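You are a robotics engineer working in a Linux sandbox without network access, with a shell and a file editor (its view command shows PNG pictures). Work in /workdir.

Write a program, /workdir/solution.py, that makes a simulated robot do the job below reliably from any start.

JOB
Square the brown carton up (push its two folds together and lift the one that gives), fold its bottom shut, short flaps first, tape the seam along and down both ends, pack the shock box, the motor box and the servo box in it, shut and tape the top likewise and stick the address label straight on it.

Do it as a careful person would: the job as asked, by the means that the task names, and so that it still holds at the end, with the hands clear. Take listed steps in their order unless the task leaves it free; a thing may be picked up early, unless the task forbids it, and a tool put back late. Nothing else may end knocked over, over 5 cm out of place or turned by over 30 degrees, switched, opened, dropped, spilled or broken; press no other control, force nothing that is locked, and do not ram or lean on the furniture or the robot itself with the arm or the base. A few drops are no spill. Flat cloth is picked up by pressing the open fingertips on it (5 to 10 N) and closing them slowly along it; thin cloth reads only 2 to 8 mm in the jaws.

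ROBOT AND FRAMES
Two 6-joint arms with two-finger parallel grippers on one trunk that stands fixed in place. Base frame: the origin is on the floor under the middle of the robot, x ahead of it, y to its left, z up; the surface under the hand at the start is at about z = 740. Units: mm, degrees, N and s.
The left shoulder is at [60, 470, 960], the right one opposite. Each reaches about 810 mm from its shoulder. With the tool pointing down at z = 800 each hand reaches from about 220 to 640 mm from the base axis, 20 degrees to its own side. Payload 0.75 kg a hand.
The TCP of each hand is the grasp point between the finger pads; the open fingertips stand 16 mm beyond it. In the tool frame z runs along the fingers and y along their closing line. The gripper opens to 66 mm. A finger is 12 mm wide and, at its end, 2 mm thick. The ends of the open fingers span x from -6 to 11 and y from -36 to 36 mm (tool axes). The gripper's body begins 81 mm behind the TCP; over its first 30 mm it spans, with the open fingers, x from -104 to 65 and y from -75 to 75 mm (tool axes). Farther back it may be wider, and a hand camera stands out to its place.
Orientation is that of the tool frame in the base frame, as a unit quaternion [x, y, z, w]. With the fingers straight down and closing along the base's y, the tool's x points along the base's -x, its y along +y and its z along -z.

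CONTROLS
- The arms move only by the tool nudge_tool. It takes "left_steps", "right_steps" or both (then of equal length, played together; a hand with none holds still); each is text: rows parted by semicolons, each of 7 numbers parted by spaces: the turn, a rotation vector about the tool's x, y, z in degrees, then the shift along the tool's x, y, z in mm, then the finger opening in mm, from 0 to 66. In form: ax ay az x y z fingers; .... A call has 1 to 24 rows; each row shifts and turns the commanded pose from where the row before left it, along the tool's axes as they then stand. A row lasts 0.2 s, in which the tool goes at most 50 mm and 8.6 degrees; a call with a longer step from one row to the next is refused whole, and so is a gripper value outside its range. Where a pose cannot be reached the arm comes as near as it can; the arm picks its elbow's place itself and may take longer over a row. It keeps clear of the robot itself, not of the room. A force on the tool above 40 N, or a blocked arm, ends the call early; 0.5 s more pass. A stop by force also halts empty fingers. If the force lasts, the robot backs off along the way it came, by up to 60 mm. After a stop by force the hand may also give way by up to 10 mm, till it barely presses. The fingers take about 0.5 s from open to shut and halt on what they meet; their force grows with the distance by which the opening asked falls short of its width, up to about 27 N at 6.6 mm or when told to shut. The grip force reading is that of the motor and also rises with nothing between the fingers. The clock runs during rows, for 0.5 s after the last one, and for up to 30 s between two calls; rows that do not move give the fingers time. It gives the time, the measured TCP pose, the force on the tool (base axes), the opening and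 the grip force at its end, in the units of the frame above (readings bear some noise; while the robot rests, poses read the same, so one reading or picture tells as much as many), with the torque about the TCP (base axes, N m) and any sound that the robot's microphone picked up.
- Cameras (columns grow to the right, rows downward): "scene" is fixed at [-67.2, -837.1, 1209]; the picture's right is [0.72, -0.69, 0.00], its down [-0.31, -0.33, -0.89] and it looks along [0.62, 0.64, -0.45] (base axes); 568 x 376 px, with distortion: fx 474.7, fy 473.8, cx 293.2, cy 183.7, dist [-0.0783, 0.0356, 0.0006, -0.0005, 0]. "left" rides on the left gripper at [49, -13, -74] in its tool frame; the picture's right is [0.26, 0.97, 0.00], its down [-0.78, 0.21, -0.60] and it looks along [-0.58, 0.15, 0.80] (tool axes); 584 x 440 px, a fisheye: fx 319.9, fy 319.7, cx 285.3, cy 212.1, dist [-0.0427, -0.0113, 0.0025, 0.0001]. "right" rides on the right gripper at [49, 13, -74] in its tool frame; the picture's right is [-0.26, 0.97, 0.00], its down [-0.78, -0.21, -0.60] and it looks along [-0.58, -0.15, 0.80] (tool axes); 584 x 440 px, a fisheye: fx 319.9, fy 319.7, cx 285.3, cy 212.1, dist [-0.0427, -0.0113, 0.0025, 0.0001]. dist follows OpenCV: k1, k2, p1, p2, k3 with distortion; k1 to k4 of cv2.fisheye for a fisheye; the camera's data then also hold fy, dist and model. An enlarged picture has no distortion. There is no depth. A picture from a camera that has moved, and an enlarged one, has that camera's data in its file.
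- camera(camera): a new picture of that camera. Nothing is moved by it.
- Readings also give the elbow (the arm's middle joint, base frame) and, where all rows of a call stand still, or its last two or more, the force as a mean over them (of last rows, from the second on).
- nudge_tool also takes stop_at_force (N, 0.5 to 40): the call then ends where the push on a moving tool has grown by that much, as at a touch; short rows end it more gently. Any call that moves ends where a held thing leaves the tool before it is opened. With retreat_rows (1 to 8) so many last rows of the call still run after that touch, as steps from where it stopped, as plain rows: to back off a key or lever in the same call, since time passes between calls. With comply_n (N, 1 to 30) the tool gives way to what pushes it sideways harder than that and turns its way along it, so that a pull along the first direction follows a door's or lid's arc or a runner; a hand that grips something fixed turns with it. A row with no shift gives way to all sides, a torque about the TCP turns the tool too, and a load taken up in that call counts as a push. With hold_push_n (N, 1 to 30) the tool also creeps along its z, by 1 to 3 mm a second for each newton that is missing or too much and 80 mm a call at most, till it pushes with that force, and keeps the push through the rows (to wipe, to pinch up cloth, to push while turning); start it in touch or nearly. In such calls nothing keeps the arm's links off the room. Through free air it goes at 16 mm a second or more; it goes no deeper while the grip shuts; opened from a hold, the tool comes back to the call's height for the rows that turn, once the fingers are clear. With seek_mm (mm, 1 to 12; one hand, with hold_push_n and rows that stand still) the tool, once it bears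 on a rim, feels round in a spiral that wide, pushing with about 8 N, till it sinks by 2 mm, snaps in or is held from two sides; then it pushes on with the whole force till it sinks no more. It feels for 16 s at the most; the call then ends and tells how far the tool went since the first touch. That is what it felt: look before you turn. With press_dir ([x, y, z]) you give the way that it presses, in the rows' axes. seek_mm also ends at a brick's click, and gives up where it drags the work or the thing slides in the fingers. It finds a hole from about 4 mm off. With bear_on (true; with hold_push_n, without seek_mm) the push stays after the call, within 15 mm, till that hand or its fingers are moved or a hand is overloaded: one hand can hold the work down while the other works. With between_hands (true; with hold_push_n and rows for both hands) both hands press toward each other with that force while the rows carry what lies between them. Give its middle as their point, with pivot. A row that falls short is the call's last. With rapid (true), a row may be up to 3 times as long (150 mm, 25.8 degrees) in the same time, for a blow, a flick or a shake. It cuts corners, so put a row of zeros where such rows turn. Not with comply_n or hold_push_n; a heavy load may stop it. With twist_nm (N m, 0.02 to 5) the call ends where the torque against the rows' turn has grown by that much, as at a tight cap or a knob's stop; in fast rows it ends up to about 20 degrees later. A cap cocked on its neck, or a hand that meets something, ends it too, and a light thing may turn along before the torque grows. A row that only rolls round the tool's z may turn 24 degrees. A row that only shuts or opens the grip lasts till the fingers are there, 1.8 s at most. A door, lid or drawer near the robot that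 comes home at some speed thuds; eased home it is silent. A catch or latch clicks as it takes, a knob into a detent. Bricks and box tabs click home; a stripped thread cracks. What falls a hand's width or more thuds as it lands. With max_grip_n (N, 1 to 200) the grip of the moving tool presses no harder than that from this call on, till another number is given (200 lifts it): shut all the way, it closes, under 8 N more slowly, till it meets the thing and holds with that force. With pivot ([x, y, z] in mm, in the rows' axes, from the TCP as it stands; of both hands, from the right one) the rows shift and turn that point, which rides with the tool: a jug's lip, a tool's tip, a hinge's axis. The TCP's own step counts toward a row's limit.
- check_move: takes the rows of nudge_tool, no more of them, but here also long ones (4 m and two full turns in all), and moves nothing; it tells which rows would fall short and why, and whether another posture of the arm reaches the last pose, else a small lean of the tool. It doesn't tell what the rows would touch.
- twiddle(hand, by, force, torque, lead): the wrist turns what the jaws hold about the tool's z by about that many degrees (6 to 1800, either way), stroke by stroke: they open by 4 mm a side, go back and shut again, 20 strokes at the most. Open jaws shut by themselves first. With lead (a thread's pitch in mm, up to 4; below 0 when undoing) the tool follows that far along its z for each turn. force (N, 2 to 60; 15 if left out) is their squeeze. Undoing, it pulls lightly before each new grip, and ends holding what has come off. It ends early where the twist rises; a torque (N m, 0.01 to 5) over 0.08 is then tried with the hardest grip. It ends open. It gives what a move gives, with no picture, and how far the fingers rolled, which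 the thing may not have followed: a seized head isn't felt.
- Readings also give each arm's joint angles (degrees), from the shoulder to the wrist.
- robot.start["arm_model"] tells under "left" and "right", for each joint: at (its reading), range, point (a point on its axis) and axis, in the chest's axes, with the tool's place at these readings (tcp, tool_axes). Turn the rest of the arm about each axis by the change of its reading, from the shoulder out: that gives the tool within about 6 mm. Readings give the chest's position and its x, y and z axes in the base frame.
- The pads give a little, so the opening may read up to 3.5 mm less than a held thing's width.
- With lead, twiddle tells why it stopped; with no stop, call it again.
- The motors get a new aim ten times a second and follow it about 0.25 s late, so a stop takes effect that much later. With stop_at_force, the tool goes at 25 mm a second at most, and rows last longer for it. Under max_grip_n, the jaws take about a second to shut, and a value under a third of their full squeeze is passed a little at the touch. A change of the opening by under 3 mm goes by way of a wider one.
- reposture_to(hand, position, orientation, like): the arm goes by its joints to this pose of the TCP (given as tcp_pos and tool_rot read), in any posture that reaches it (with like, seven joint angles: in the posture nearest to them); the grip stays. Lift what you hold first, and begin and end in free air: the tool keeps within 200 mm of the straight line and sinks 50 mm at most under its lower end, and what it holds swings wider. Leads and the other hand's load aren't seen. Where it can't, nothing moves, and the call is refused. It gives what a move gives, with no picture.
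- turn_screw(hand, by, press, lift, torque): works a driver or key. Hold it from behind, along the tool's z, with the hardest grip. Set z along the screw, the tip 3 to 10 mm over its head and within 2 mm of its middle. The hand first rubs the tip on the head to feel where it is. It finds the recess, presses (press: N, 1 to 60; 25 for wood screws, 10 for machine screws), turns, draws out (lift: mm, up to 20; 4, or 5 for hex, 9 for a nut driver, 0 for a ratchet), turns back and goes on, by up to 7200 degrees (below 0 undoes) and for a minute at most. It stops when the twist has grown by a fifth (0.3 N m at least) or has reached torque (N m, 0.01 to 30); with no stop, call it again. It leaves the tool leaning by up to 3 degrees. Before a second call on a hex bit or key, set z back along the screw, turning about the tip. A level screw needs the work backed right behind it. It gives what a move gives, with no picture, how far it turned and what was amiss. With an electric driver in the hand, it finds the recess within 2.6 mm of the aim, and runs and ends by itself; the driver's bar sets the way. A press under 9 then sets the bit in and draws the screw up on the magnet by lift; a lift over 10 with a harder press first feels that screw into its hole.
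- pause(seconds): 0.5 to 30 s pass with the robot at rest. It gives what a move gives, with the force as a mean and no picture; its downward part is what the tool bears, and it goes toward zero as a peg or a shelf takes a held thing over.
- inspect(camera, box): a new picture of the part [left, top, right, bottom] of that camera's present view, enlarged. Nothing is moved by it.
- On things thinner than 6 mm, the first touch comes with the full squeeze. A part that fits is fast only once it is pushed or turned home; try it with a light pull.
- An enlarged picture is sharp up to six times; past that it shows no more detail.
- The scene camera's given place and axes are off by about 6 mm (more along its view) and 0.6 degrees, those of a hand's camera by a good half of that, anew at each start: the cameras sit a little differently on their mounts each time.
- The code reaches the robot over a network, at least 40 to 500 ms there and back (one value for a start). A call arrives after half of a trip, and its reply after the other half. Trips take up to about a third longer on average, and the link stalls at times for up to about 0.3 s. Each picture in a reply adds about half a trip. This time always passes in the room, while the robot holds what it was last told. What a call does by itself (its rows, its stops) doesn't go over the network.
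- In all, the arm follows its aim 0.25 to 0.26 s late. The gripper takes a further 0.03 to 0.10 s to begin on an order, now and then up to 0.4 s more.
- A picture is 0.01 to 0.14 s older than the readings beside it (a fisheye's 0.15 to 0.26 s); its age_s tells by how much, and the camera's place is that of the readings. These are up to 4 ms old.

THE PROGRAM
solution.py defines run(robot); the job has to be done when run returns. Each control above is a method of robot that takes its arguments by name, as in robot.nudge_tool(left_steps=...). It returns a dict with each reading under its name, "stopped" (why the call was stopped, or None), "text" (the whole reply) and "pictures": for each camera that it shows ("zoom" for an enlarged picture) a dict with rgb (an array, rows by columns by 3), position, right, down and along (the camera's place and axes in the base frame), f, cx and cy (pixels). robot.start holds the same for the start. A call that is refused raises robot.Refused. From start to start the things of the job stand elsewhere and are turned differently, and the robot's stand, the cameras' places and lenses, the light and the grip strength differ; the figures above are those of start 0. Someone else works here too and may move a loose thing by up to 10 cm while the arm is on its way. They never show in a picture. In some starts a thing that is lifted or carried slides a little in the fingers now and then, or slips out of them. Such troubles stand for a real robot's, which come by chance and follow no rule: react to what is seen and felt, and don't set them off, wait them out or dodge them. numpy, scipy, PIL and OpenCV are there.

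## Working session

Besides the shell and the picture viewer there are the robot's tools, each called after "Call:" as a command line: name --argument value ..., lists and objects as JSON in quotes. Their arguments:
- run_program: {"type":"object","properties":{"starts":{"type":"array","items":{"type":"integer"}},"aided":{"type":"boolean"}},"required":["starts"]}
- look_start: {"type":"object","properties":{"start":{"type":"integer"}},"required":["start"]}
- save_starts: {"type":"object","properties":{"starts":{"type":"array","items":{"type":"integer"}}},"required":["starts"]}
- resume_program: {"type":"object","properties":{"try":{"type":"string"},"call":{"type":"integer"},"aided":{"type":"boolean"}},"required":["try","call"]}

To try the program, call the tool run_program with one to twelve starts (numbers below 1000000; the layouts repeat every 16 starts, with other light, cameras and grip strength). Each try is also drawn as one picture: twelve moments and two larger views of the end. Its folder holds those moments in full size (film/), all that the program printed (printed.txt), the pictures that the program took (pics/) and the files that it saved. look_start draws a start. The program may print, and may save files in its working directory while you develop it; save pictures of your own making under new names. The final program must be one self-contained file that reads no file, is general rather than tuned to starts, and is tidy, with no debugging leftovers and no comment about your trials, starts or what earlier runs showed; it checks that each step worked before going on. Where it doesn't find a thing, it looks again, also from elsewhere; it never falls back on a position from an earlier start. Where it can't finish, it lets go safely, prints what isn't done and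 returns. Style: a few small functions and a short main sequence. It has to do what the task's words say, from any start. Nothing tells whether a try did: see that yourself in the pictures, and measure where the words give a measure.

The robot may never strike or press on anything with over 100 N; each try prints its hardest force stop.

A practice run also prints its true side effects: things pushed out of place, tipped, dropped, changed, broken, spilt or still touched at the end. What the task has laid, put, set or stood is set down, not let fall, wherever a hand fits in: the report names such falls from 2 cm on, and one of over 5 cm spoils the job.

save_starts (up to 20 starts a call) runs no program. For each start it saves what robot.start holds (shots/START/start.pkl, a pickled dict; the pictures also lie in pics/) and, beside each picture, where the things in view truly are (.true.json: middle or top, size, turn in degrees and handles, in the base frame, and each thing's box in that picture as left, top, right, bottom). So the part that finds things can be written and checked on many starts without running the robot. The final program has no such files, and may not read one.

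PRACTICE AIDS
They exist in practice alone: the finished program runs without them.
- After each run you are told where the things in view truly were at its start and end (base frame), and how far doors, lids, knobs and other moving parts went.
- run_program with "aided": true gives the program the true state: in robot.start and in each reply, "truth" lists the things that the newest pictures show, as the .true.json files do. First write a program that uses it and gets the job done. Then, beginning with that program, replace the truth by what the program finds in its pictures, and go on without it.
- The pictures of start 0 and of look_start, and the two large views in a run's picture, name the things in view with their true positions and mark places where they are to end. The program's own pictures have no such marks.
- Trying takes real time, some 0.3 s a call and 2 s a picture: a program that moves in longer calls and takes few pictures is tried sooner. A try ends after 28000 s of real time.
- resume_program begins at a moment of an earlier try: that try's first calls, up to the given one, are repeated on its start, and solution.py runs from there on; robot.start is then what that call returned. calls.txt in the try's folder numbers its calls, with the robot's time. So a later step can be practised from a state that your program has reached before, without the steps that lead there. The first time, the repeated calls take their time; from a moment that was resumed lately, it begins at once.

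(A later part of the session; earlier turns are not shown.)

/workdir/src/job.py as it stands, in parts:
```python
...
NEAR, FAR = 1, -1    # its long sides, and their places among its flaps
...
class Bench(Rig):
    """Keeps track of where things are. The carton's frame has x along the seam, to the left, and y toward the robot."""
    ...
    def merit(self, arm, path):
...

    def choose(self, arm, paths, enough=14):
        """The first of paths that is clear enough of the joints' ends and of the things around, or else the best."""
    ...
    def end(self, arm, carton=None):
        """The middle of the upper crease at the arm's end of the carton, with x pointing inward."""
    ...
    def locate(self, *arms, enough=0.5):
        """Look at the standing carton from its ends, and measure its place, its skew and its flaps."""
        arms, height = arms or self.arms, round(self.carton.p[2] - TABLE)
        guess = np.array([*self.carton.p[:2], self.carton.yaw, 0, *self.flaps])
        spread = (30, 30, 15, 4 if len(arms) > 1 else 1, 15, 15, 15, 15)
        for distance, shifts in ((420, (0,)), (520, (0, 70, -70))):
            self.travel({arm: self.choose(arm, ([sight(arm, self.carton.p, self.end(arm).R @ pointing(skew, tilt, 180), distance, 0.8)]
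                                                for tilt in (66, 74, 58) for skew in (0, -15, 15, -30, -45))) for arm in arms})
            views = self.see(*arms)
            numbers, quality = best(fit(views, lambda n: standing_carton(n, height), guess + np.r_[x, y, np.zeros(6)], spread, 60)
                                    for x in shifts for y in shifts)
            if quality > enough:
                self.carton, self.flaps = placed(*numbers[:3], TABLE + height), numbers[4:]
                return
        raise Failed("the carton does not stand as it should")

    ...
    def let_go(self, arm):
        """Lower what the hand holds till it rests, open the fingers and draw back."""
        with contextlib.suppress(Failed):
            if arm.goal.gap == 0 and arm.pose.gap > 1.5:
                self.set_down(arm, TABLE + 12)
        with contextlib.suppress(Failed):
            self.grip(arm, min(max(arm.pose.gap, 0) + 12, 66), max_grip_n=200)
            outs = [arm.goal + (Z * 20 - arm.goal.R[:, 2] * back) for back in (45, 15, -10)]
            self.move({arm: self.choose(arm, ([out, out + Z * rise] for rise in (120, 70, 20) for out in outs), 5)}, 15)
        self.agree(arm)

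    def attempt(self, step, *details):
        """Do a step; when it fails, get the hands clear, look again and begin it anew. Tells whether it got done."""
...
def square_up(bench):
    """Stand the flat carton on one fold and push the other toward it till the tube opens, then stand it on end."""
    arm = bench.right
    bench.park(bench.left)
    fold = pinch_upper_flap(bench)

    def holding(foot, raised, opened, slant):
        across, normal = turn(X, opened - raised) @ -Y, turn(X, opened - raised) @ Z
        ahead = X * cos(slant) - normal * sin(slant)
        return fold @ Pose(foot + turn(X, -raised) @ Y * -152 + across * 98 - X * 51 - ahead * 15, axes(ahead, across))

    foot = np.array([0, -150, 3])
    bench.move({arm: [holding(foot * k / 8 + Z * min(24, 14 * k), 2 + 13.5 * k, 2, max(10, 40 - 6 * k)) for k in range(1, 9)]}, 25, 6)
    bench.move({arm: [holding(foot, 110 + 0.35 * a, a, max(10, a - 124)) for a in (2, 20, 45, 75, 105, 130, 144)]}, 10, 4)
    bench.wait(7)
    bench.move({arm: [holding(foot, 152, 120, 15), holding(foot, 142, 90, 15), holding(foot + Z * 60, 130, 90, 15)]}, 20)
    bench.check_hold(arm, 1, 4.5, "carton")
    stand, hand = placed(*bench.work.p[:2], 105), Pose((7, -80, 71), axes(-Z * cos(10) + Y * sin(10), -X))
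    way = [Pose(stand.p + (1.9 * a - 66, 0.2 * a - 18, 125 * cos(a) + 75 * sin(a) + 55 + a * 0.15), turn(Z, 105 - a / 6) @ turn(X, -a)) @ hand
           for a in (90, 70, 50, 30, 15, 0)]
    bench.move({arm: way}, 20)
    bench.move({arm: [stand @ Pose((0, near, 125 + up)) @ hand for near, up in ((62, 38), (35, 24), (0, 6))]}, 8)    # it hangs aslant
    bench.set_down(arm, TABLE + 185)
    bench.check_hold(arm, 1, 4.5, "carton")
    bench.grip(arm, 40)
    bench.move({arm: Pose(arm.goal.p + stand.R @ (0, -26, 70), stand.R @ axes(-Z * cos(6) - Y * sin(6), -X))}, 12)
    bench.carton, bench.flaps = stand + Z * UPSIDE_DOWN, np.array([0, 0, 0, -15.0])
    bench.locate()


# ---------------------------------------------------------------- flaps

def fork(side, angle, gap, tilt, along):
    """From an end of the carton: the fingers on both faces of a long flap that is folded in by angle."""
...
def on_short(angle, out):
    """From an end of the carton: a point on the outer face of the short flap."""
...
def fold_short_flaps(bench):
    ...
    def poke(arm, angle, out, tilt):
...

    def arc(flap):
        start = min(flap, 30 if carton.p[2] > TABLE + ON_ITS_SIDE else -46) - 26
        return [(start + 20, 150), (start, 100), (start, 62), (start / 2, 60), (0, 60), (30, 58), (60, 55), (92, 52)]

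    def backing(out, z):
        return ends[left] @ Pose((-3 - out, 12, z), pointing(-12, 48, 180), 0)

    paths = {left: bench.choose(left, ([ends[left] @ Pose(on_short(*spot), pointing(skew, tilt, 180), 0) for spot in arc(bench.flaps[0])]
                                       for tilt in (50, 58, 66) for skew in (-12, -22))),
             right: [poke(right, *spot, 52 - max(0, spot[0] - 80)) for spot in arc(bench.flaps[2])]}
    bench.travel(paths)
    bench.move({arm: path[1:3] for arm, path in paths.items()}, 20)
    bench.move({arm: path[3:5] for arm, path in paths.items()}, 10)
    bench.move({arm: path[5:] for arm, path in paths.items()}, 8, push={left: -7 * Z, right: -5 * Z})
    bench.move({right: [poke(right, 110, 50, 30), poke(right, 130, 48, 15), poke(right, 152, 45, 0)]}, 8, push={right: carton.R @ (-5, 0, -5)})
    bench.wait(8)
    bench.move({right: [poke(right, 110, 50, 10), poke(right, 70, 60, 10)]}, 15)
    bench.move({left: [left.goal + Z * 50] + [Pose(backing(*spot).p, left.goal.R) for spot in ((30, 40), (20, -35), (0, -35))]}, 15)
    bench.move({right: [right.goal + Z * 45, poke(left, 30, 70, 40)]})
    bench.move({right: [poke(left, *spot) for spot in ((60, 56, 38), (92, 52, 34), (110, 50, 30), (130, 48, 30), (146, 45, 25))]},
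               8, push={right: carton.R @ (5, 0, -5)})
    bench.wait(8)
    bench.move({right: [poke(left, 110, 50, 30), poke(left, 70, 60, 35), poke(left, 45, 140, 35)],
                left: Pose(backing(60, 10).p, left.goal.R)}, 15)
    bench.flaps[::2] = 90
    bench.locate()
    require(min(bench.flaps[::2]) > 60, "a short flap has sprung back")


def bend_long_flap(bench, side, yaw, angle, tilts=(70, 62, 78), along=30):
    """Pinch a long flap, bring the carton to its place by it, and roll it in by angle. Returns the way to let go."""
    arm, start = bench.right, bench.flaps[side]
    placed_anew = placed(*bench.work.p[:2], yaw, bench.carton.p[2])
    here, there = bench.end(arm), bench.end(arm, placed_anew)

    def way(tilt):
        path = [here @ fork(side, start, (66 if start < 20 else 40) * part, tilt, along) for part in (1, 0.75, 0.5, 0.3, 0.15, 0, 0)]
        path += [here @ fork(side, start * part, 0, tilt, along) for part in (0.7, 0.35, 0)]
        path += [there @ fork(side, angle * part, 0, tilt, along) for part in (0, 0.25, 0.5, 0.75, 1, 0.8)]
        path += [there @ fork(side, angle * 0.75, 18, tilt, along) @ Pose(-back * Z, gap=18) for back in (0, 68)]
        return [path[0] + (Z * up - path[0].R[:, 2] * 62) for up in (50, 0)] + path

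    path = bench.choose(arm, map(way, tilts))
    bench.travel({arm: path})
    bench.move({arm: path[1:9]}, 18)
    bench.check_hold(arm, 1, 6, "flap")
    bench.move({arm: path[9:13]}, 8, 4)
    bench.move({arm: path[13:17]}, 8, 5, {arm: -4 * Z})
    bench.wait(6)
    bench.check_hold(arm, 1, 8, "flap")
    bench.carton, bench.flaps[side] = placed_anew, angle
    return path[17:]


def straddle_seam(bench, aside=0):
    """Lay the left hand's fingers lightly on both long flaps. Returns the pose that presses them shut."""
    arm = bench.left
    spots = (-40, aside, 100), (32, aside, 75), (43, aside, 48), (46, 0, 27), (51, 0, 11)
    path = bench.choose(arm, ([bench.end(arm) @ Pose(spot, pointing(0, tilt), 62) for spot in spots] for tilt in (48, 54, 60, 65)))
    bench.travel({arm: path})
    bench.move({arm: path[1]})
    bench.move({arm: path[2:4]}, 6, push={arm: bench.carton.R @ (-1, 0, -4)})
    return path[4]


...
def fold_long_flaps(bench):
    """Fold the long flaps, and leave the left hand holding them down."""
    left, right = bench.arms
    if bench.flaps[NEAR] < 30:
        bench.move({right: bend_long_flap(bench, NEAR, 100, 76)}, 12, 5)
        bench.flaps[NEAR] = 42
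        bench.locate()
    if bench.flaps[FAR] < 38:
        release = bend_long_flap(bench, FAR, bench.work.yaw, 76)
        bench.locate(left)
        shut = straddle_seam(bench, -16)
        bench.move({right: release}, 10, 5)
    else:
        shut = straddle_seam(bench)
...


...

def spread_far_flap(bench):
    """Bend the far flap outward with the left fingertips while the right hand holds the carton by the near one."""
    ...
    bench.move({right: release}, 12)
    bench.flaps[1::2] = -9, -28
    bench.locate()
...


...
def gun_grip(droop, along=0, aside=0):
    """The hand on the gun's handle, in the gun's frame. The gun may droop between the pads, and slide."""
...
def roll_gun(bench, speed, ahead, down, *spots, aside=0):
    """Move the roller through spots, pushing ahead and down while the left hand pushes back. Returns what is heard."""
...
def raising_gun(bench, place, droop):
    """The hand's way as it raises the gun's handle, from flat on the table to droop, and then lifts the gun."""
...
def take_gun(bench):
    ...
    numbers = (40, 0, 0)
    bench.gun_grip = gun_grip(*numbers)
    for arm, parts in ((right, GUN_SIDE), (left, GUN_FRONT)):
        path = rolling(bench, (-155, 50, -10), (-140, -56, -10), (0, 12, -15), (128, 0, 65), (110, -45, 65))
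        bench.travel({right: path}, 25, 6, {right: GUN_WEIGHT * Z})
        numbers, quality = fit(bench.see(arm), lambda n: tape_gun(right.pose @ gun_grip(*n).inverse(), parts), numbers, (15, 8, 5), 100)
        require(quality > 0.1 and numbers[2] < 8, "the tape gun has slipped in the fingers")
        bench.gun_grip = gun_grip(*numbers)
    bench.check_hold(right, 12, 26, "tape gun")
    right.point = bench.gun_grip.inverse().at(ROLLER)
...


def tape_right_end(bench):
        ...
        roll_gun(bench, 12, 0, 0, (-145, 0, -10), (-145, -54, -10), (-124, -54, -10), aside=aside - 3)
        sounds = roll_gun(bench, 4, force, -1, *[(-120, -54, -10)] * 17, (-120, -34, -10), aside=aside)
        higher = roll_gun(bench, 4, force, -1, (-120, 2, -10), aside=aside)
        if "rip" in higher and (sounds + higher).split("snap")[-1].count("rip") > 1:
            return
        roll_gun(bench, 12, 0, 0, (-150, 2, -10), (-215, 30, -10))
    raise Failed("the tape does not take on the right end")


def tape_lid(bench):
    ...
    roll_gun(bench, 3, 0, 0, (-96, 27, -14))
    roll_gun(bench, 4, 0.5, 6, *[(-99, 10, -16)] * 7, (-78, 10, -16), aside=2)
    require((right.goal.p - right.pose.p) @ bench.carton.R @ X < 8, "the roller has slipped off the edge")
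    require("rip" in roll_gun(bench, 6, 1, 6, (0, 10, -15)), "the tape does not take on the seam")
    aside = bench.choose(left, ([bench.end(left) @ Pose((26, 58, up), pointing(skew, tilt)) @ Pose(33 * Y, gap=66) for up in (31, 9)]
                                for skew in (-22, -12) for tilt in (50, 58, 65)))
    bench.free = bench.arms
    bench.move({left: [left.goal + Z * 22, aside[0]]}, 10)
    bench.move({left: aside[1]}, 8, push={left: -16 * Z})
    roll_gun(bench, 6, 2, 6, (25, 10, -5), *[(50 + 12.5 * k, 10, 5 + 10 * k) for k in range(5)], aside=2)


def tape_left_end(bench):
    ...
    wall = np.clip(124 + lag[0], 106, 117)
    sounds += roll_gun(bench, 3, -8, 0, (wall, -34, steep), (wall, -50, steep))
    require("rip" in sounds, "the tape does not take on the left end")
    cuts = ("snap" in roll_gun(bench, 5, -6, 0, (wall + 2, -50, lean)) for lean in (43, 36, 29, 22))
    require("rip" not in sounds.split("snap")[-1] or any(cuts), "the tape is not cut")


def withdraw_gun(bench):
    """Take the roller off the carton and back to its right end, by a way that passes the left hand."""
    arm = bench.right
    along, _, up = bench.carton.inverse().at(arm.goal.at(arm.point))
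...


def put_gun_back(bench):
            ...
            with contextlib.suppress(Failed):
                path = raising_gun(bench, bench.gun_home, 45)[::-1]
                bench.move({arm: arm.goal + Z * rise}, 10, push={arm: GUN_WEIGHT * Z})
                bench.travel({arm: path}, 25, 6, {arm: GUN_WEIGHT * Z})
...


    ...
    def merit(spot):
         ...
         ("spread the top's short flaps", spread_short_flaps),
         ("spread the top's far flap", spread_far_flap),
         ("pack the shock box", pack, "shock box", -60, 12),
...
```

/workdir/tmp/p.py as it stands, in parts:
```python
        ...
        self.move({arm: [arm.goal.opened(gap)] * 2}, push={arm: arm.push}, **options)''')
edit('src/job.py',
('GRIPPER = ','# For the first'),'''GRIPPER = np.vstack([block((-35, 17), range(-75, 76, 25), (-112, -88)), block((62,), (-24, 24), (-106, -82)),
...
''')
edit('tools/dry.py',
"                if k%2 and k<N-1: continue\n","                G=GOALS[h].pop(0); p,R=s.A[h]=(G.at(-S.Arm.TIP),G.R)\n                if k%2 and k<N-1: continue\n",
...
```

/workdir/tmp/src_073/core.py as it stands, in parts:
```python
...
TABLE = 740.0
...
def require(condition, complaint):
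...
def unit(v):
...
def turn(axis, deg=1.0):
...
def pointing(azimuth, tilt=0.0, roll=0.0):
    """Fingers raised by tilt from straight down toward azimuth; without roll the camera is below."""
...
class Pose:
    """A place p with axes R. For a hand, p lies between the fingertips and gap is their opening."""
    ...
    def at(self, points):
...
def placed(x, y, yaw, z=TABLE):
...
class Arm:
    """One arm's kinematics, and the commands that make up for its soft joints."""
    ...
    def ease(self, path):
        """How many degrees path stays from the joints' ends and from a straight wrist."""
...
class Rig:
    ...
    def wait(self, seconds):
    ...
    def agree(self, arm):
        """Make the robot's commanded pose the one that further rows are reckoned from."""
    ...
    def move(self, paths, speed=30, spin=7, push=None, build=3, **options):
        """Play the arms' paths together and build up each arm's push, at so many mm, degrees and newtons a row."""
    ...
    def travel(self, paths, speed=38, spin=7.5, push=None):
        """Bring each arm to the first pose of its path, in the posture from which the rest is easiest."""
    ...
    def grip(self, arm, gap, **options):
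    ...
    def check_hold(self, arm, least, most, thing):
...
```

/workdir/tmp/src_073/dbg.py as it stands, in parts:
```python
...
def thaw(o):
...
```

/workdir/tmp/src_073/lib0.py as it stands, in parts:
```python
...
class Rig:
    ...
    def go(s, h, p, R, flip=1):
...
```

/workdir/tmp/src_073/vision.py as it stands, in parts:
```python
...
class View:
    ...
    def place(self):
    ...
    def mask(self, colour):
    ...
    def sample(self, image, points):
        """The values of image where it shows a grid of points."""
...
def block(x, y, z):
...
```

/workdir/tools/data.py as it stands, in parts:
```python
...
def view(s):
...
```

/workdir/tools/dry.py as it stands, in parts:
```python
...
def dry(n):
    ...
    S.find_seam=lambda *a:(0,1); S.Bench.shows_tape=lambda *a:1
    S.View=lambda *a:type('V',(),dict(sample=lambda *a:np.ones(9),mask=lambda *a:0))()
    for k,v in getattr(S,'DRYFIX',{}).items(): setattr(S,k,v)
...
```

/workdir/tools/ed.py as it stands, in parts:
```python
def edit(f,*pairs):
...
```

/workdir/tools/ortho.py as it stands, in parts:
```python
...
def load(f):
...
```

```bash
cd /workdir; cat > tmp/e.py <<'E'
import sys; sys.path.insert(0,'tools')
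from ed import edit
edit('src/job.py',
"        for distance, shifts in ((420, (0,)), (520, (0, 70, -70))):","        for distance, shifts, least in ((420, (0,), enough), (520, (0, 70, -70), 0.8 * enough)):",
"            if quality > enough:\n                self.carton","            if quality > least:\n                self.carton",
("            outs = [arm.goal + (Z * 20","        self.agree(arm)\n\n    def attempt"),
'''            outs = [arm.goal + (Z * 20 - arm.goal.R[:, 2] * back) for back in (45, 15, -10)]
            ways = [[out, out + Z * rise + unit(arm.shoulder - out.p) * pull] for rise in (120, 70, 20) for pull in (0, 35) for out in outs]
            self.move({arm: max(ways, key=lambda way: self.merit(arm, way[1:]) + min(arm.ease(way), 0) * 5 + way[1].p[2] / 10)}, 15)
''',
("    def arc(flap):","    def backing("),"",
("    paths = {left: bench.choose(left, ([ends[left] @ Pose(on_short","    bench.travel(paths)"),
'''    start = -72 if carton.p[2] == TABLE + UPRIGHT else -36
    arc = (start + 20, 150), (start, 100), (start, 62), (start / 2, 60), (0, 60), (30, 58), (60, 55), (92, 52)
    paths = {left: bench.choose(left, ([ends[left] @ Pose(on_short(*spot), pointing(skew, tilt, 180), 0) for spot in arc]
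                                       for tilt in (50, 58, 66) for skew in (-12, -22))),
             right: [poke(right, *spot, 52 - max(0, spot[0] - 80)) for spot in arc]}
''',
'''    bench.locate()
    carton, ends = bench.carton''','''    bench.locate()
    if np.linalg.norm(bench.end(left).p[:2] - bench.end(left, bench.work).p[:2]) > 55:
        fetch_carton(bench)
    carton, ends = bench.carton''',
'''    require(min(bench.flaps[::2]) > 60, "a short flap has sprung back")
''','''    for view, arm in zip(bench.views, (right, left)):
        upright = bench.end(arm).at(block((0,), range(-45, 46, 5), range(40, 66, 5)))
        require(view.sample(view.mask("card"), upright[None]).mean() < 0.85, "a short flap has sprung back")
''',
("def bend_long_flap(bench","def straddle_seam"),
'''def pinch_long_flap(bench, side, yaw, angle, tilts=(70, 62, 78), along=30):
    """Pinch a long flap and bring the carton to its place by it. Returns the ways to roll it in by angle and to let go."""
    arm, start = bench.right, bench.flaps[side]
    placed_anew = placed(*bench.work.p[:2], yaw, bench.carton.p[2])
    here, there = bench.end(arm), bench.end(arm, placed_anew)

    def way(tilt):
        path = [here @ fork(side, start, (66 if start < 20 else 40) * part, tilt, along) for part in (1, 0.75, 0.5, 0.3, 0.15, 0, 0)]
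        path += [here @ fork(side, start * part, 0, tilt, along) for part in (0.7, 0.35, 0)]
        path += [there @ fork(side, angle * part, 0, tilt, along) for part in (0, 0.25, 0.5, 0.75, 1, 0.8)]
        path += [there @ fork(side, angle * 0.75, 18, tilt, along) @ Pose(-back * Z, gap=18) for back in (0, 68)]
        return [path[0] + (Z * up - path[0].R[:, 2] * 62) for up in (50, 0)] + path

    path = bench.choose(arm, map(way, tilts))
    bench.travel({arm: path})
    bench.move({arm: path[1:9]}, 18)
    bench.check_hold(arm, 1, 6, "flap")
    bench.move({arm: path[9:13]}, 8, 4)
    bench.carton, bench.flaps[side] = placed_anew, 0
    return path[13:17], path[17:]


def pinch_from_above(bench, yaw, angle):
    return pinch_long_flap(bench, NEAR, yaw, angle, (20, 28, 12), 160)


def fetch_carton(bench):
    """Bring the open carton back to its place."""
    bench.move({bench.right: pinch_from_above(bench, 110, 0)[1]}, 12)
    bench.locate()


def bend_long_flap(bench, side, yaw):
    """Roll a long flap nearly shut and let its crease set. Returns the way to let go."""
    roll, release = pinch_long_flap(bench, side, yaw, 76)
    bench.move({bench.right: roll}, 8, 5, {bench.right: -4 * Z})
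    bench.wait(6)
    bench.check_hold(bench.right, 1, 8, "flap")
    bench.flaps[side] = 76
    return release


''',
"bend_long_flap(bench, NEAR, 100, 76)","bend_long_flap(bench, NEAR, 100)",
"bend_long_flap(bench, FAR, bench.work.yaw, 76)","bend_long_flap(bench, FAR, bench.work.yaw)",
("def spread_far_flap(bench):","    bench.flaps[1::2] = -9"),
'''def spread_long_flaps(bench):
    """Bend the far flap outward with the left fingertips while the right hand holds the carton by the near one."""
    left, right = bench.arms
    roll, _ = pinch_from_above(bench, bench.work.yaw, -22)
    arc = (20, 130), (30, 60), (4, 56), (0, 56), (-15, 56), (-30, 56), (-60, 55), (-85, 53), (-102, 52), (-45, 56), (-20, 130)
    path = bench.choose(left, ([bench.end(left) @ Pose((45, 75, 3.5) + turn(X, angle) @ Z * out, pointing(0, tilt, spin), 0)
                                for angle, out in arc] for tilt in (48, 40, 58, 66) for spin in (180, 0)))
    toward = bench.carton.R @ Y
    down = {left: -2 * toward - 6 * Z, right: toward - 5 * Z}
    bench.travel({left: path})
    bench.move({left: path[1:3], right: right.goal}, 8, push={right: -4 * Z})
    bench.move({left: path[3:6], right: roll[1]}, 5, 3, {left: -5 * toward, right: 4 * toward - 4 * Z}, build=1.5)
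    bench.move({left: path[6:9], right: roll[3]}, 7, 3, down, build=1)
    bench.wait(7)
    bench.move({left: path[9], right: roll[1]}, 12)
    bench.grip(right, 18)
    bench.move({left: path[10], right: right.goal @ Pose(-68 * Z)}, 12)
''',
'''("spread the top's far flap", spread_far_flap)''','''("spread the top's long flaps", spread_long_flaps)''',
'''        require(quality > 0.1 and numbers[2] < 8, "the tape gun has slipped in the fingers")
        bench.gun_grip = gun_grip(*numbers)
''','''        bench.gun_grip = gun_grip(*numbers)
        require(quality > 0.1 and numbers[1] > -20 and numbers[2] < 8, "the tape gun has slipped in the fingers")
''',
("        sounds = roll_gun(bench, 4, force, -1, *[(-120, -54","            return\n        roll_gun(bench, 12, 0, 0, (-150, 2"),
'''        roll_gun(bench, 4, force, -1, *[(-120, -54, -10)] * 17, (-120, -34, -10), aside=aside)
        if "rip" in roll_gun(bench, 4, force, -1, (-120, 2, -10), aside=aside).split("snap")[-1]:
''',
"roll_gun(bench, 4, 0.5, 6, *[(-99, 10, -16)] * 7","roll_gun(bench, 4, 0.5, 7.5, *[(-99, 10, -16)] * 10",
"roll_gun(bench, 6, 1, 6, (0, 10, -15))","roll_gun(bench, 6, 1, 7.5, (0, 10, -15))",
("    aside = bench.choose(left, ([bench.end(left) @ Pose((26, 58, up)","    bench.free = bench.arms"),
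'''    aside = bench.choose(left, ([bench.end(left) @ Pose((inward, 58, up), pointing(-22, tilt)) @ Pose(33 * Y, gap=66) for up in (31, 9)]
                                for inward in (54, 46, 38, 30) for tilt in (50, 56, 62)), 8)
''',
"roll_gun(bench, 6, 2, 6, (25, 10, -5)","roll_gun(bench, 6, 2, 7, (25, 10, -5)",
'''    cuts = ("snap" in roll_gun(bench, 5, -6, 0, (wall + 2, -50, lean)) for lean in (43, 36, 29, 22))
''','''    strokes = [(-6, wall + 2, lean) for lean in (43, 35, 26)] + [(0, 150, 24)]
    cuts = ("snap" in roll_gun(bench, 5, push, 0, (along, -47, lean)) for push, along, lean in strokes)
''',
"(wall, -34, steep), (wall, -50, steep))","(wall, -34, steep), (wall, -48, steep))",
'''                path = raising_gun(bench, bench.gun_home, 45)[::-1]
''','''                path = raising_gun(bench, bench.gun_home + Z * max(bench.gun_grip.p[2] + 12, 0), 45)[::-1]
''')
edit('tools/dry.py',"sample=lambda *a:np.ones(9)","sample=lambda *a:np.ones(9)")
E
python3 tmp/e.py; python3 tools/lw.py 'withdraw' 73:4802 73:4804 | sed 's/ g[0-9.]*//g'; python3 tools/mk.py :; time GAM=53 python3 tools/dry.py | cut -c1-200 | grep -v "^pack:"
```

```text
4802 164 H171 [50 15 -2] | 151,1,-35 l24 f-6,-5 | -143,1,73 l-8 f3,-9 S | -175,2,78 l-10 f4,-8 
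4802 232 H171 [52 12 2] | 149,3,-34 l24 f-5,-6 | -146,2,74 l-9 f3,-9 S | -178,4,79 l-11 f3,-9 
4802 300 H171 [51 14 2] | 150,2,-34 l24 f-5,-6 | -144,1,74 l-9 f3,-8 S | -176,1,78 l-11 f3,-9 
4802 365 H171 [50 12 0] | 149,3,-35 l24 f7,-2 | -147,4,74 l-9 f2,-7 | -180,3,79 l-10 f4,-8 
4802 669 H101 [51 10 0] | 151,2,-41 l24 f6,-5 | -145,4,72 l-9 f3,-7 | -177,2,75 l-11 f4,-8
4804 198 H171 [35 10 -4] | 149,7,-36 l24 f-5,-5 | -143,5,72 l-9 f2,-8 S | -176,4,75 l-11 f3,-8 
4804 263 H171 [39 9 -4] | 151,4,-36 l24 f6,-4 | -142,4,74 l-9 f3,-8 | -176,5,79 l-11 f3,-7
0:W-267,1180s,468  1:W-225,1173s,459  2:W-225,1189s,469  3:W-278,1143s,451  4:W-225,1199s,471  5:W-262,1161s,456  6:W-211,1190s,467  7:W-230,1225s,484  8:W-225,1190s,469  9:W-211,1193s,468  10:W-225,1
stick_label:1305 0 | L/merit=0:0 15:1;
bend_long_f:944 fold_long_f:974 841 | R/rail/gun=9:0;
fold_long_f:974 841 | R/rail/gun=9:0;
bend_long_f:944 fold_long_f:978 841 | R/rail/gun=9:5;
fold_long_f:981 841 | R/rail/gun=9:5;
pressing:753 pinch_upper_flap:799 0 | L/merit=15:0;
pinch_upper:809 square_up:831 None | L/finger/motor=15:1; L/LIMIT=[ 69 69 42 -39 30 53]@15;
pinch_upper:810 square_up:831 None | L/LIMIT=[ 69 69 46 -38 31 53]@15; L/finger/motor=15:1;
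pinch_upper:823 square_up:831 None | L/LIMIT=[ 69 69 45 -38 31 53]@15; L/finger/motor=15:1;
stick_label:1319 841 | L/LIMIT=[ 56 68 51 71 -37 33]@15;[ 517. -323.] 45
[ 457. -263.] 45
[ 373. -295.] -3
[ 455. -290.] -3

real	2m1.589s
user	4m0.981s
sys	0m0.194s
```

```bash
cd /workdir; cat > tmp/e.py <<'E'
import sys; sys.path.insert(0,'tools')
from ed import edit
edit('src/job.py',
("    strokes = [(-6, wall + 2, lean)","\n\ndef withdraw_gun"),
'''    for up, lean in ((-44, 43), (-34, 40), (-24, 36), (-36, 26)):
        if "rip" in sounds.split("snap")[-1]:
            sounds += roll_gun(bench, 5, -6, 0, (wall + 2, up, lean))
''')
E
python3 tmp/e.py; python3 tools/mk.py :; cat > tmp/q.py <<'E'
import sys; sys.path.insert(0,'tools')
from data import *
# which aside hold is chosen, and the fetch path, from logged states
for d in sorted(glob.glob('runs/073_*')+glob.glob('runs/071_*3215')+glob.glob('runs/071_*3200')):
    if not os.path.exists(d+'/log.pkl'): continue
    log,notes=pickle.load(open(d+'/log.pkl','rb')); seen=set()
    for e in log:
        if e[5][0].startswith('tape_lid') and e[4]:
            b=Bench.__new__(Bench); b.arms=b.left,b.right=Arm('left',-1),Arm('right',1); st=thaw(e[4]); vars(b).update(st['g']); [vars(a).update(st[a.name]) for a in b.arms]
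            if b.carton.p[2] in seen: continue
            seen.add(b.carton.p[2]); left=b.left
            print(d[-4:],b.carton.p.round(),' '.join(f"{i}/{t}:{b.merit(left,[b.end(left) @ Pose((i, 58, up), pointing(-22, t)) @ Pose(33 * Y, gap=66) for up in (31, 9)]):.0f}" for i in (54,46,38,30) for t in (50,56,62,67)))
    for e in log:
        if e[5][0].startswith('travel') and e[5][1].startswith('fold_short'):
            g=thaw(e[4]['g']); print('   off',round(np.linalg.norm(g['carton'].at(104*X)[:2]-g['work'].at(104*X)[:2])),end='')
    print()
E
python3 tmp/q.py
```

```text
   off 23   off 23
3215 [ 372. -289.  911.] 54/50:-18 54/56:-18 54/62:-18 54/67:-18 46/50:-18 46/56:-18 46/62:-18 46/67:-2 38/50:-18 38/56:-18 38/62:-4 38/67:6 30/50:-18 30/56:-18 30/62:5 30/67:12
3215 [ 354. -261.  841.] 54/50:-18 54/56:-18 54/62:-3 54/67:0 46/50:-18 46/56:-7 46/62:2 46/67:3 38/50:-18 38/56:3 38/62:5 38/67:6 30/50:-2 30/56:7 30/62:8 30/67:8
   off 24   off 24   off 7   off 7   off 7
4802 [ 369. -234.  911.] 54/50:8 54/56:14 54/62:14 54/67:14 46/50:14 46/56:14 46/62:14 46/67:14 38/50:14 38/56:14 38/62:14 38/67:14 30/50:14 30/56:14 30/62:14 30/67:14
4802 [ 368. -227.  841.] 54/50:11 54/56:13 54/62:14 54/67:13 46/50:14 46/56:14 46/62:14 46/67:14 38/50:14 38/56:14 38/62:14 38/67:14 30/50:14 30/56:14 30/62:14 30/67:14
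   off 28   off 28   off 10
4803 [ 371. -281.  911.] 54/50:-18 54/56:-18 54/62:-18 54/67:-18 46/50:-18 46/56:-18 46/62:-18 46/67:-2 38/50:-18 38/56:-18 38/62:-4 38/67:6 30/50:-18 30/56:-18 30/62:5 30/67:12
4803 [ 375. -279.  841.] 54/50:-18 54/56:-18 54/62:-18 54/67:-6 46/50:-18 46/56:-18 46/62:-5 46/67:-0 38/50:-18 38/56:-11 38/62:2 38/67:3 30/50:-18 30/56:2 30/62:5 30/67:6
   off 24   off 4
4804 [ 367. -227.  911.] 54/50:12 54/56:14 54/62:14 54/67:14 46/50:14 46/56:14 46/62:14 46/67:14 38/50:14 38/56:14 38/62:14 38/67:14 30/50:14 30/56:14 30/62:14 30/67:14
   off 28   off 28   off 11   off 11   off 11
4805 [ 376. -271.  911.] 54/50:-18 54/56:-18 54/62:-18 54/67:-5 46/50:-18 46/56:-18 46/62:-7 46/67:4 38/50:-18 38/56:-18 38/62:3 38/67:11 30/50:-18 30/56:-3 30/62:10 30/67:14
   off 21   off 21   off 61
4806 [ 367. -207.  911.] 54/50:14 54/56:14 54/62:14 54/67:14 46/50:14 46/56:14 46/62:14 46/67:14 38/50:14 38/56:14 38/62:14 38/67:14 30/50:14 30/56:14 30/62:14 30/67:14
4806 [ 374. -208.  841.] 54/50:14 54/56:14 54/62:14 54/67:14 46/50:14 46/56:14 46/62:14 46/67:14 38/50:14 38/56:14 38/62:14 38/67:14 30/50:14 30/56:14 30/62:14 30/67:14
   off 31   off 9   off 9   off 9
4807 [ 368. -239.  911.] 54/50:2 54/56:14 54/62:14 54/67:14 46/50:9 46/56:14 46/62:14 46/67:14 38/50:14 38/56:14 38/62:14 38/67:14 30/50:14 30/56:14 30/62:14 30/67:14
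4807 [ 374. -237.  841.] 54/50:6 54/56:10 54/62:11 54/67:11 46/50:10 46/56:12 46/62:13 46/67:12 38/50:12 38/56:14 38/62:14 38/67:14 30/50:14 30/56:14 30/62:14 30/67:14
   off 27   off 4
4808 [ 366. -228.  911.] 54/50:14 54/56:14 54/62:14 54/67:14 46/50:14 46/56:14 46/62:14 46/67:14 38/50:14 38/56:14 38/62:14 38/67:14 30/50:14 30/56:14 30/62:14 30/67:14
4808 [ 373. -227.  841.] 54/50:12 54/56:13 54/62:14 54/67:14 46/50:14 46/56:14 46/62:14 46/67:14 38/50:14 38/56:14 38/62:14 38/67:14 30/50:14 30/56:14 30/62:14 30/67:14
   off 26   off 2
4812 [ 375. -270.  911.] 54/50:-19 54/56:-19 54/62:-19 54/67:-3 46/50:-19 46/56:-19 46/62:-5 46/67:5 38/50:-19 38/56:-18 38/62:4 38/67:11 30/50:-19 30/56:-2 30/62:10 30/67:13
   off 25
4814 [ 374. -222.  911.] 54/50:12 54/56:14 54/62:14 54/67:14 46/50:14 46/56:14 46/62:14 46/67:14 38/50:14 38/56:14 38/62:14 38/67:14 30/50:14 30/56:14 30/62:14 30/67:14
   off 32   off 32
```

```bash
cd /workdir; ls; wc -l src/*.py; ls tmp | head -50
```

```text
pics
runs
shots
solution.py
src
start0
tmp
tools
   309 src/core.py
    67 src/dbg.py
     4 src/e1.py
    31 src/e1_025.py
    39 src/e1_026.py
    14 src/e1_027.py
    22 src/e1_031.py
    30 src/e1_033.py
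    16 src/e1_034.py
    25 src/e1_037.py
    29 src/e1_038.py
    26 src/e1_039.py
    19 src/e1_041.py
    19 src/e1_042.py
    18 src/e1_043.py
    69 src/e1_044.py
    69 src/e1_046.py
    66 src/e1_047.py
    58 src/e1_048.py
    67 src/e1_050.py
    19 src/e2.py
    25 src/e_sq.py
   781 src/job.py
   167 src/lib0.py
   275 src/vision.py
    78 src/vision_0.py
  2342 total
cal_052_start0.pkl
cal_052_start13.pkl
cal_052_start15.pkl
cal_052_start7.pkl
cam1.txt
cams.pkl
cams2.pkl
e.py
easemap.py
gam.py
job_061.py
m.jpg
m025.jpg
m1.jpg
p.py
packopt.py
q.py
src_065
src_066
src_072
src_073
t.jpg
top.jpg
truth.pkl
```

```bash
cd /workdir; cat src/core.py
```

```text
import contextlib
import functools

import cv2
import numpy as np
from scipy.optimize import least_squares
from scipy.spatial.transform import Rotation

X, Y, Z = np.eye(3)
TABLE = 740.0


class Failed(Exception):
    """A step of the job could not be done."""


def require(condition, complaint):
    if not condition:
        raise Failed(complaint)


# ---------------------------------------------------------------- geometry

def sin(deg):
    return np.sin(np.radians(deg))


def cos(deg):
    return np.cos(np.radians(deg))


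def unit(v):
    return np.asarray(v, float) / np.linalg.norm(v)


def heading(v):
    return np.degrees(np.arctan2(v[1], v[0]))


def wrap(deg, period=360):
    return (deg + period / 2) % period - period / 2


def turn(axis, deg=1.0):
    return Rotation.from_rotvec(np.asarray(axis, float) * deg, degrees=True).as_matrix()


def rotvec(R):
    return Rotation.from_matrix(R).as_rotvec(degrees=True)


def axes(z, x):
    """The orientation with its z along z and its x as near to x as can be."""
    z = unit(z)
    y = unit(np.cross(z, x))
    return np.column_stack([np.cross(y, z), y, z])


def pointing(azimuth, tilt=0.0, roll=0.0):
    """Fingers raised by tilt from straight down toward azimuth; without roll the camera is below."""
    return turn(Z, azimuth) @ turn(Y, 180 - tilt) @ turn(Z, roll)


class Pose:
    """A place p with axes R. For a hand, p lies between the fingertips and gap is their opening."""

    def __init__(self, p=(0, 0, 0), R=np.eye(3), gap=None):
        self.p, self.R, self.gap = np.array(p, float), R, gap

    def __matmul__(self, other):
        return Pose(self.at(other.p), self.R @ other.R, other.gap)

    def __add__(self, shift):
        return Pose(self.p + shift, self.R, self.gap)

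    def at(self, points):
        return np.asarray(points, float) @ self.R.T + self.p

    def inverse(self):
        return Pose(-self.p @ self.R, self.R.T)

    def opened(self, gap):
        return Pose(self.p, self.R, gap)

    def toward(self, other, part):
        R = self.R @ turn(rotvec(self.R.T @ other.R), part)
        return Pose(self.p + (other.p - self.p) * part, R, other.gap)

    def rows_to(self, other, speed, spin):
        return max(np.linalg.norm(other.p - self.p) / speed, np.linalg.norm(rotvec(self.R.T @ other.R)) / spin)

    @property
    def yaw(self):
        return heading(self.R[:, 0])


def placed(x, y, yaw, z=TABLE):
    return Pose((x, y, z), turn(Z, yaw))


# ---------------------------------------------------------------- arms

class Arm:
    """One arm's kinematics, and the commands that make up for its soft joints."""

    UPPER, FORE, HAND = np.array([59.55, 0, 300]), 300.0, np.array([3, 0, 216.0])
    TIP = np.array([3, 0, 16.0])
    FLANGE = np.column_stack([-Z, Y, X])
    LIMITS = np.array([[-175, -104, 30, -165, -105, -175], [175, 70, 178, 165, 126, 175]])
    STIFFNESS = np.array([1.1, 6.0, 4.0, 1.2, 1.1, 0.2])    # N m per degree

    def __init__(self, name, side):
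        self.name = name
        self.shoulder = np.array([60, -470 * side, 960.0])
        self.signs = np.array([side, 1, 1, side, 1, side])
        self.drag = np.zeros(6)
        self.push = np.zeros(3)
        self.point = np.zeros(3)    # where the push acts, in the hand's axes
        self.offsets = np.zeros(6)    # true joint angles less their readings
        self.mount = Pose()    # where the camera truly sits, seen from where it is said to
        self.goal = self.sent = self.tcp = self.pose = self.joints = self.angles = self.force = None

    def forward(self, joints):
        q = joints * self.signs
        upper = turn(Z, q[0]) @ turn(Y, q[1])
        fore = upper @ turn(Y, q[2] - 90)
        R = fore @ Rotation.from_euler("XYX", q[3:], degrees=True).as_matrix() @ self.FLANGE
        return Pose(self.shoulder + upper @ self.UPPER + fore[:, 0] * self.FORE + R @ self.HAND, R)

    def correction(self, angles):
        """Takes a pose on the hand from where it is read, at these joint readings, to where it is."""
        return self.forward(angles + self.offsets) @ self.forward(angles).inverse()

    def wrist(self, pose):
        return pose.at(-self.HAND) - self.shoulder

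    def stretch(self, pose):
        return np.linalg.norm(self.wrist(pose))

    def postures(self, pose):
        """The two sets of joint angles that reach pose."""
        w, upper = self.wrist(pose), np.linalg.norm(self.UPPER)
        d = min(np.linalg.norm(w), upper + self.FORE - 0.01)
        bend = np.degrees(np.arccos((d * d - upper ** 2 - self.FORE ** 2) / (2 * upper * self.FORE)))
        rise = np.degrees(np.arcsin(unit(w)[2]) + np.arcsin(self.FORE * sin(bend) / d))
        crook = np.degrees(np.arcsin(self.UPPER[0] / upper))
        arm = [heading(w), 90 - rise - crook, bend + crook]
        fore = turn(Z, arm[0]) @ turn(Y, bend - rise)
        a, b, c = Rotation.from_matrix(fore.T @ pose.R @ self.FLANGE.T).as_euler("XYX", degrees=True)
        return [np.r_[arm, a, b, c] * self.signs, np.r_[arm, wrap(a + 180), -b, wrap(c + 180)] * self.signs]

    def follow(self, pose, joints):
        """The joint angles for pose that continue from joints."""
        return min((joints + wrap(q - joints) for q in self.postures(pose)), key=lambda q: abs(q - joints).max())

    def margin(self, joints):
        low, high = self.LIMITS + self.offsets
        return min((joints - low).min(), (high - joints).min())

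    def room(self, path, joints):
        """How far the joints stay from their ends along path, starting from joints."""
        least = self.margin(joints)
        for a, b in zip(path, path[1:]):
            for part in (0.25, 0.5, 0.75, 1):
                joints = self.follow(a.toward(b, part), joints)
                least = min(least, self.margin(joints))
        return least

    def ease(self, path):
        """How many degrees path stays from the joints' ends and from a straight wrist."""
        bent = min(self.postures(pose)[0][4] for pose in path)
        folded = min(map(self.stretch, path)) / 5 - 27
        return min(bent / 2 + 4, folded, max(self.room(path, q) for q in self.postures(path[0])))

    def way_to(self, path):
        """Poses that lead to path[0] by turning the joints evenly, without the hand dipping on the way."""
        start = self.joints
        end = max(self.postures(path[0]), key=lambda q: min(self.room(path, q), 4))
        count = 1 + int(max(abs(end - start).max() / 7, np.linalg.norm(path[0].p - self.goal.p) / 33))
        way = []
        for part in np.arange(1, count) / count:
            q = start + (end - start) * part
            for _ in range(3):
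                pose = self.forward(q)
                dip = self.goal.toward(path[0], part).p[2] - pose.p[2]
                q[:3] = self.postures(pose + Z * max(dip, 0) * 0.7)[0][:3]
            way.append(self.forward(q).opened(path[0].gap))
        return way + [path[0]]

    def command(self, pose, push):
        """What to send so that the hand comes to pose against sag and friction, pushing with push."""
        q = self.follow(pose, self.joints)
        self.drag = np.clip(self.drag + (q - self.joints) / 0.2, -1, 1)
        self.joints, self.goal, self.push = q, pose, push
        out = np.hypot(*self.wrist(pose)[:2]) / 400
        friction = np.array([0.15, 0.2 + 0.42 * out, 0.3, 0.18, 0.22, 0.05])
        sag = np.array([0, 0.25 + 0.67 * out, 0.35, 0, 0, 0])
        if push.any():
            here = self.forward(q).at(self.point)
            levers = np.array([self.forward(q + d).at(self.point) - here for d in np.eye(6) * np.degrees(0.001)])
            q = q + levers @ push / self.STIFFNESS
        q = q + friction * self.drag - sag - self.offsets
        beyond = max(q[1] + 0.5 - self.LIMITS[1, 1], 0)    # the elbow does what the shoulder cannot
        return self.forward(q + beyond * np.array([0, -1, 1.7, 0, 0, 0])).opened(pose.gap)

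    def row(self, pose, push):
        """One row of nudge_tool."""
        to = self.command(pose, push) @ Pose(-self.TIP)
        to = self.sent.toward(to, 1 / max(1, self.sent.rows_to(to, 49.5, 8.5)))
        step, self.sent = self.sent.inverse() @ to, to
        return " ".join(f"{v:.4f}" for v in (*rotvec(step.R), *step.p, pose.gap))

    def read(self, reply):
        self.tcp = Pose(reply[self.name + "_tcp_pos"], Rotation.from_quat(reply[self.name + "_tool_rot"]).as_matrix())
        self.angles = np.delete(reply[self.name + "_joint angles"], 2)
        self.pose = self.correction(self.angles) @ self.tcp @ Pose(self.TIP, gap=reply[self.name + "_grip_width"])
        self.force = np.array(reply[self.name + "_force"])
        self.joints = self.follow(self.goal or self.pose, self.angles + self.offsets)

    def rest(self, gap):
        """Take the measured pose as the commanded one, as the robot does after a stop."""
        self.goal, self.sent = self.pose.opened(gap), self.tcp
        self.joints, self.push = self.follow(self.pose, self.angles + self.offsets), np.zeros(3)


class Rig:
    """Moves the two arms along paths of fingertip poses."""

    def __init__(self, robot):
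        self.robot, self.sounds = robot, ""
        self.arms = self.left, self.right = Arm("left", -1), Arm("right", 1)
        self.wait(0.5)
        for arm in self.arms:
            arm.rest(min(arm.pose.gap, 66))
            self.agree(arm)

    def read(self, reply):
        self.reply = reply
        self.sounds += "".join(line.partition("heard:")[2] for line in reply["text"].splitlines())
        for arm in self.arms:
            arm.read(reply)

    def wait(self, seconds):
        self.read(self.robot.pause(seconds=seconds))

    def agree(self, arm):
        """Make the robot's commanded pose the one that further rows are reckoned from."""
        with contextlib.suppress(self.robot.Refused):
            self.robot.reposture_to(hand=arm.name, position=arm.sent.p.tolist(), like=np.insert(arm.angles, 2, 0).tolist(),
                                    orientation=Rotation.from_matrix(arm.sent.R).as_quat().tolist())

    def move(self, paths, speed=30, spin=7, push=None, build=3, **options):
        """Play the arms' paths together and build up each arm's push, at so many mm, degrees and newtons a row."""
        paths = {arm: path if isinstance(path, list) else [path] for arm, path in paths.items()}
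        steps = [{arm: arm.goal for arm in paths}]
        for k in range(max(map(len, paths.values()))):
            here = steps[-1]
            there = {arm: path[min(k, len(path) - 1)] for arm, path in paths.items()}
            there = {arm: to.opened(here[arm].gap) if to.gap is None else to for arm, to in there.items()}
            count = 1 + int(max(here[arm].rows_to(there[arm], speed, spin) for arm in paths))
            steps += [{arm: here[arm].toward(there[arm], (i + 1) / count) for arm in paths} for i in range(count)]
        for first in range(1, len(steps), 24):
            rows = {arm: [] for arm in paths}
            for k, step in enumerate(steps[first:first + 24], first):
                for arm in paths:
                    change = (push or {}).get(arm, 0) - arm.push
                    change *= min(1, max(build / (np.linalg.norm(change) + 1e-9), 1 / (len(steps) - k)))
                    rows[arm].append(arm.row(step[arm], arm.push + change))
            self.read(self.robot.nudge_tool(**{arm.name + "_steps": ";".join(rows[arm]) for arm in paths}, **options))
            self.check_reply(paths)

    def check_reply(self, moved):
        """After a stop both arms go slack: an arm that was only holding something down takes its push up again."""
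        why = self.reply["stopped"]
        if why:
            holding = [(arm, arm.goal, arm.push) for arm in self.arms if arm not in moved and arm.push.any()]
            for arm in self.arms:
                arm.rest(arm.goal.gap)
            for arm, goal, push in holding:
                self.move({arm: [goal] * 3}, push={arm: push})
            raise Failed(why)
        if "out of reach" in self.reply["text"]:
            for arm in moved:
                arm.rest(arm.goal.gap)
                arm.row(arm.goal, arm.push)
                self.agree(arm)
            raise Failed("a hand cannot reach its place")

    def travel(self, paths, speed=38, spin=7.5, push=None):
        """Bring each arm to the first pose of its path, in the posture from which the rest is easiest."""
        self.move({arm: arm.way_to(path) for arm, path in paths.items()}, speed, spin, push)

    def grip(self, arm, gap, **options):
        self.move({arm: [arm.goal.opened(gap)] * 2}, push={arm: arm.push}, **options)

    def set_down(self, arm, lowest, step=6):
        """Lower the hand till it lags behind or bears on something."""
        def lag():
            return arm.pose.p[2] - arm.goal.p[2] + arm.force[2] / 4

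        lags = [lag() + 3]
        while lags[-1] < min(lags) + 4.5 and arm.goal.p[2] > lowest:
            self.move({arm: [arm.goal + Z * -step] * 3}, push={arm: arm.push})
            lags.append(lag())

    def check_hold(self, arm, least, most, thing):
        require(least < arm.pose.gap < most, f"the {arm.name} hand does not hold the {thing}")
```

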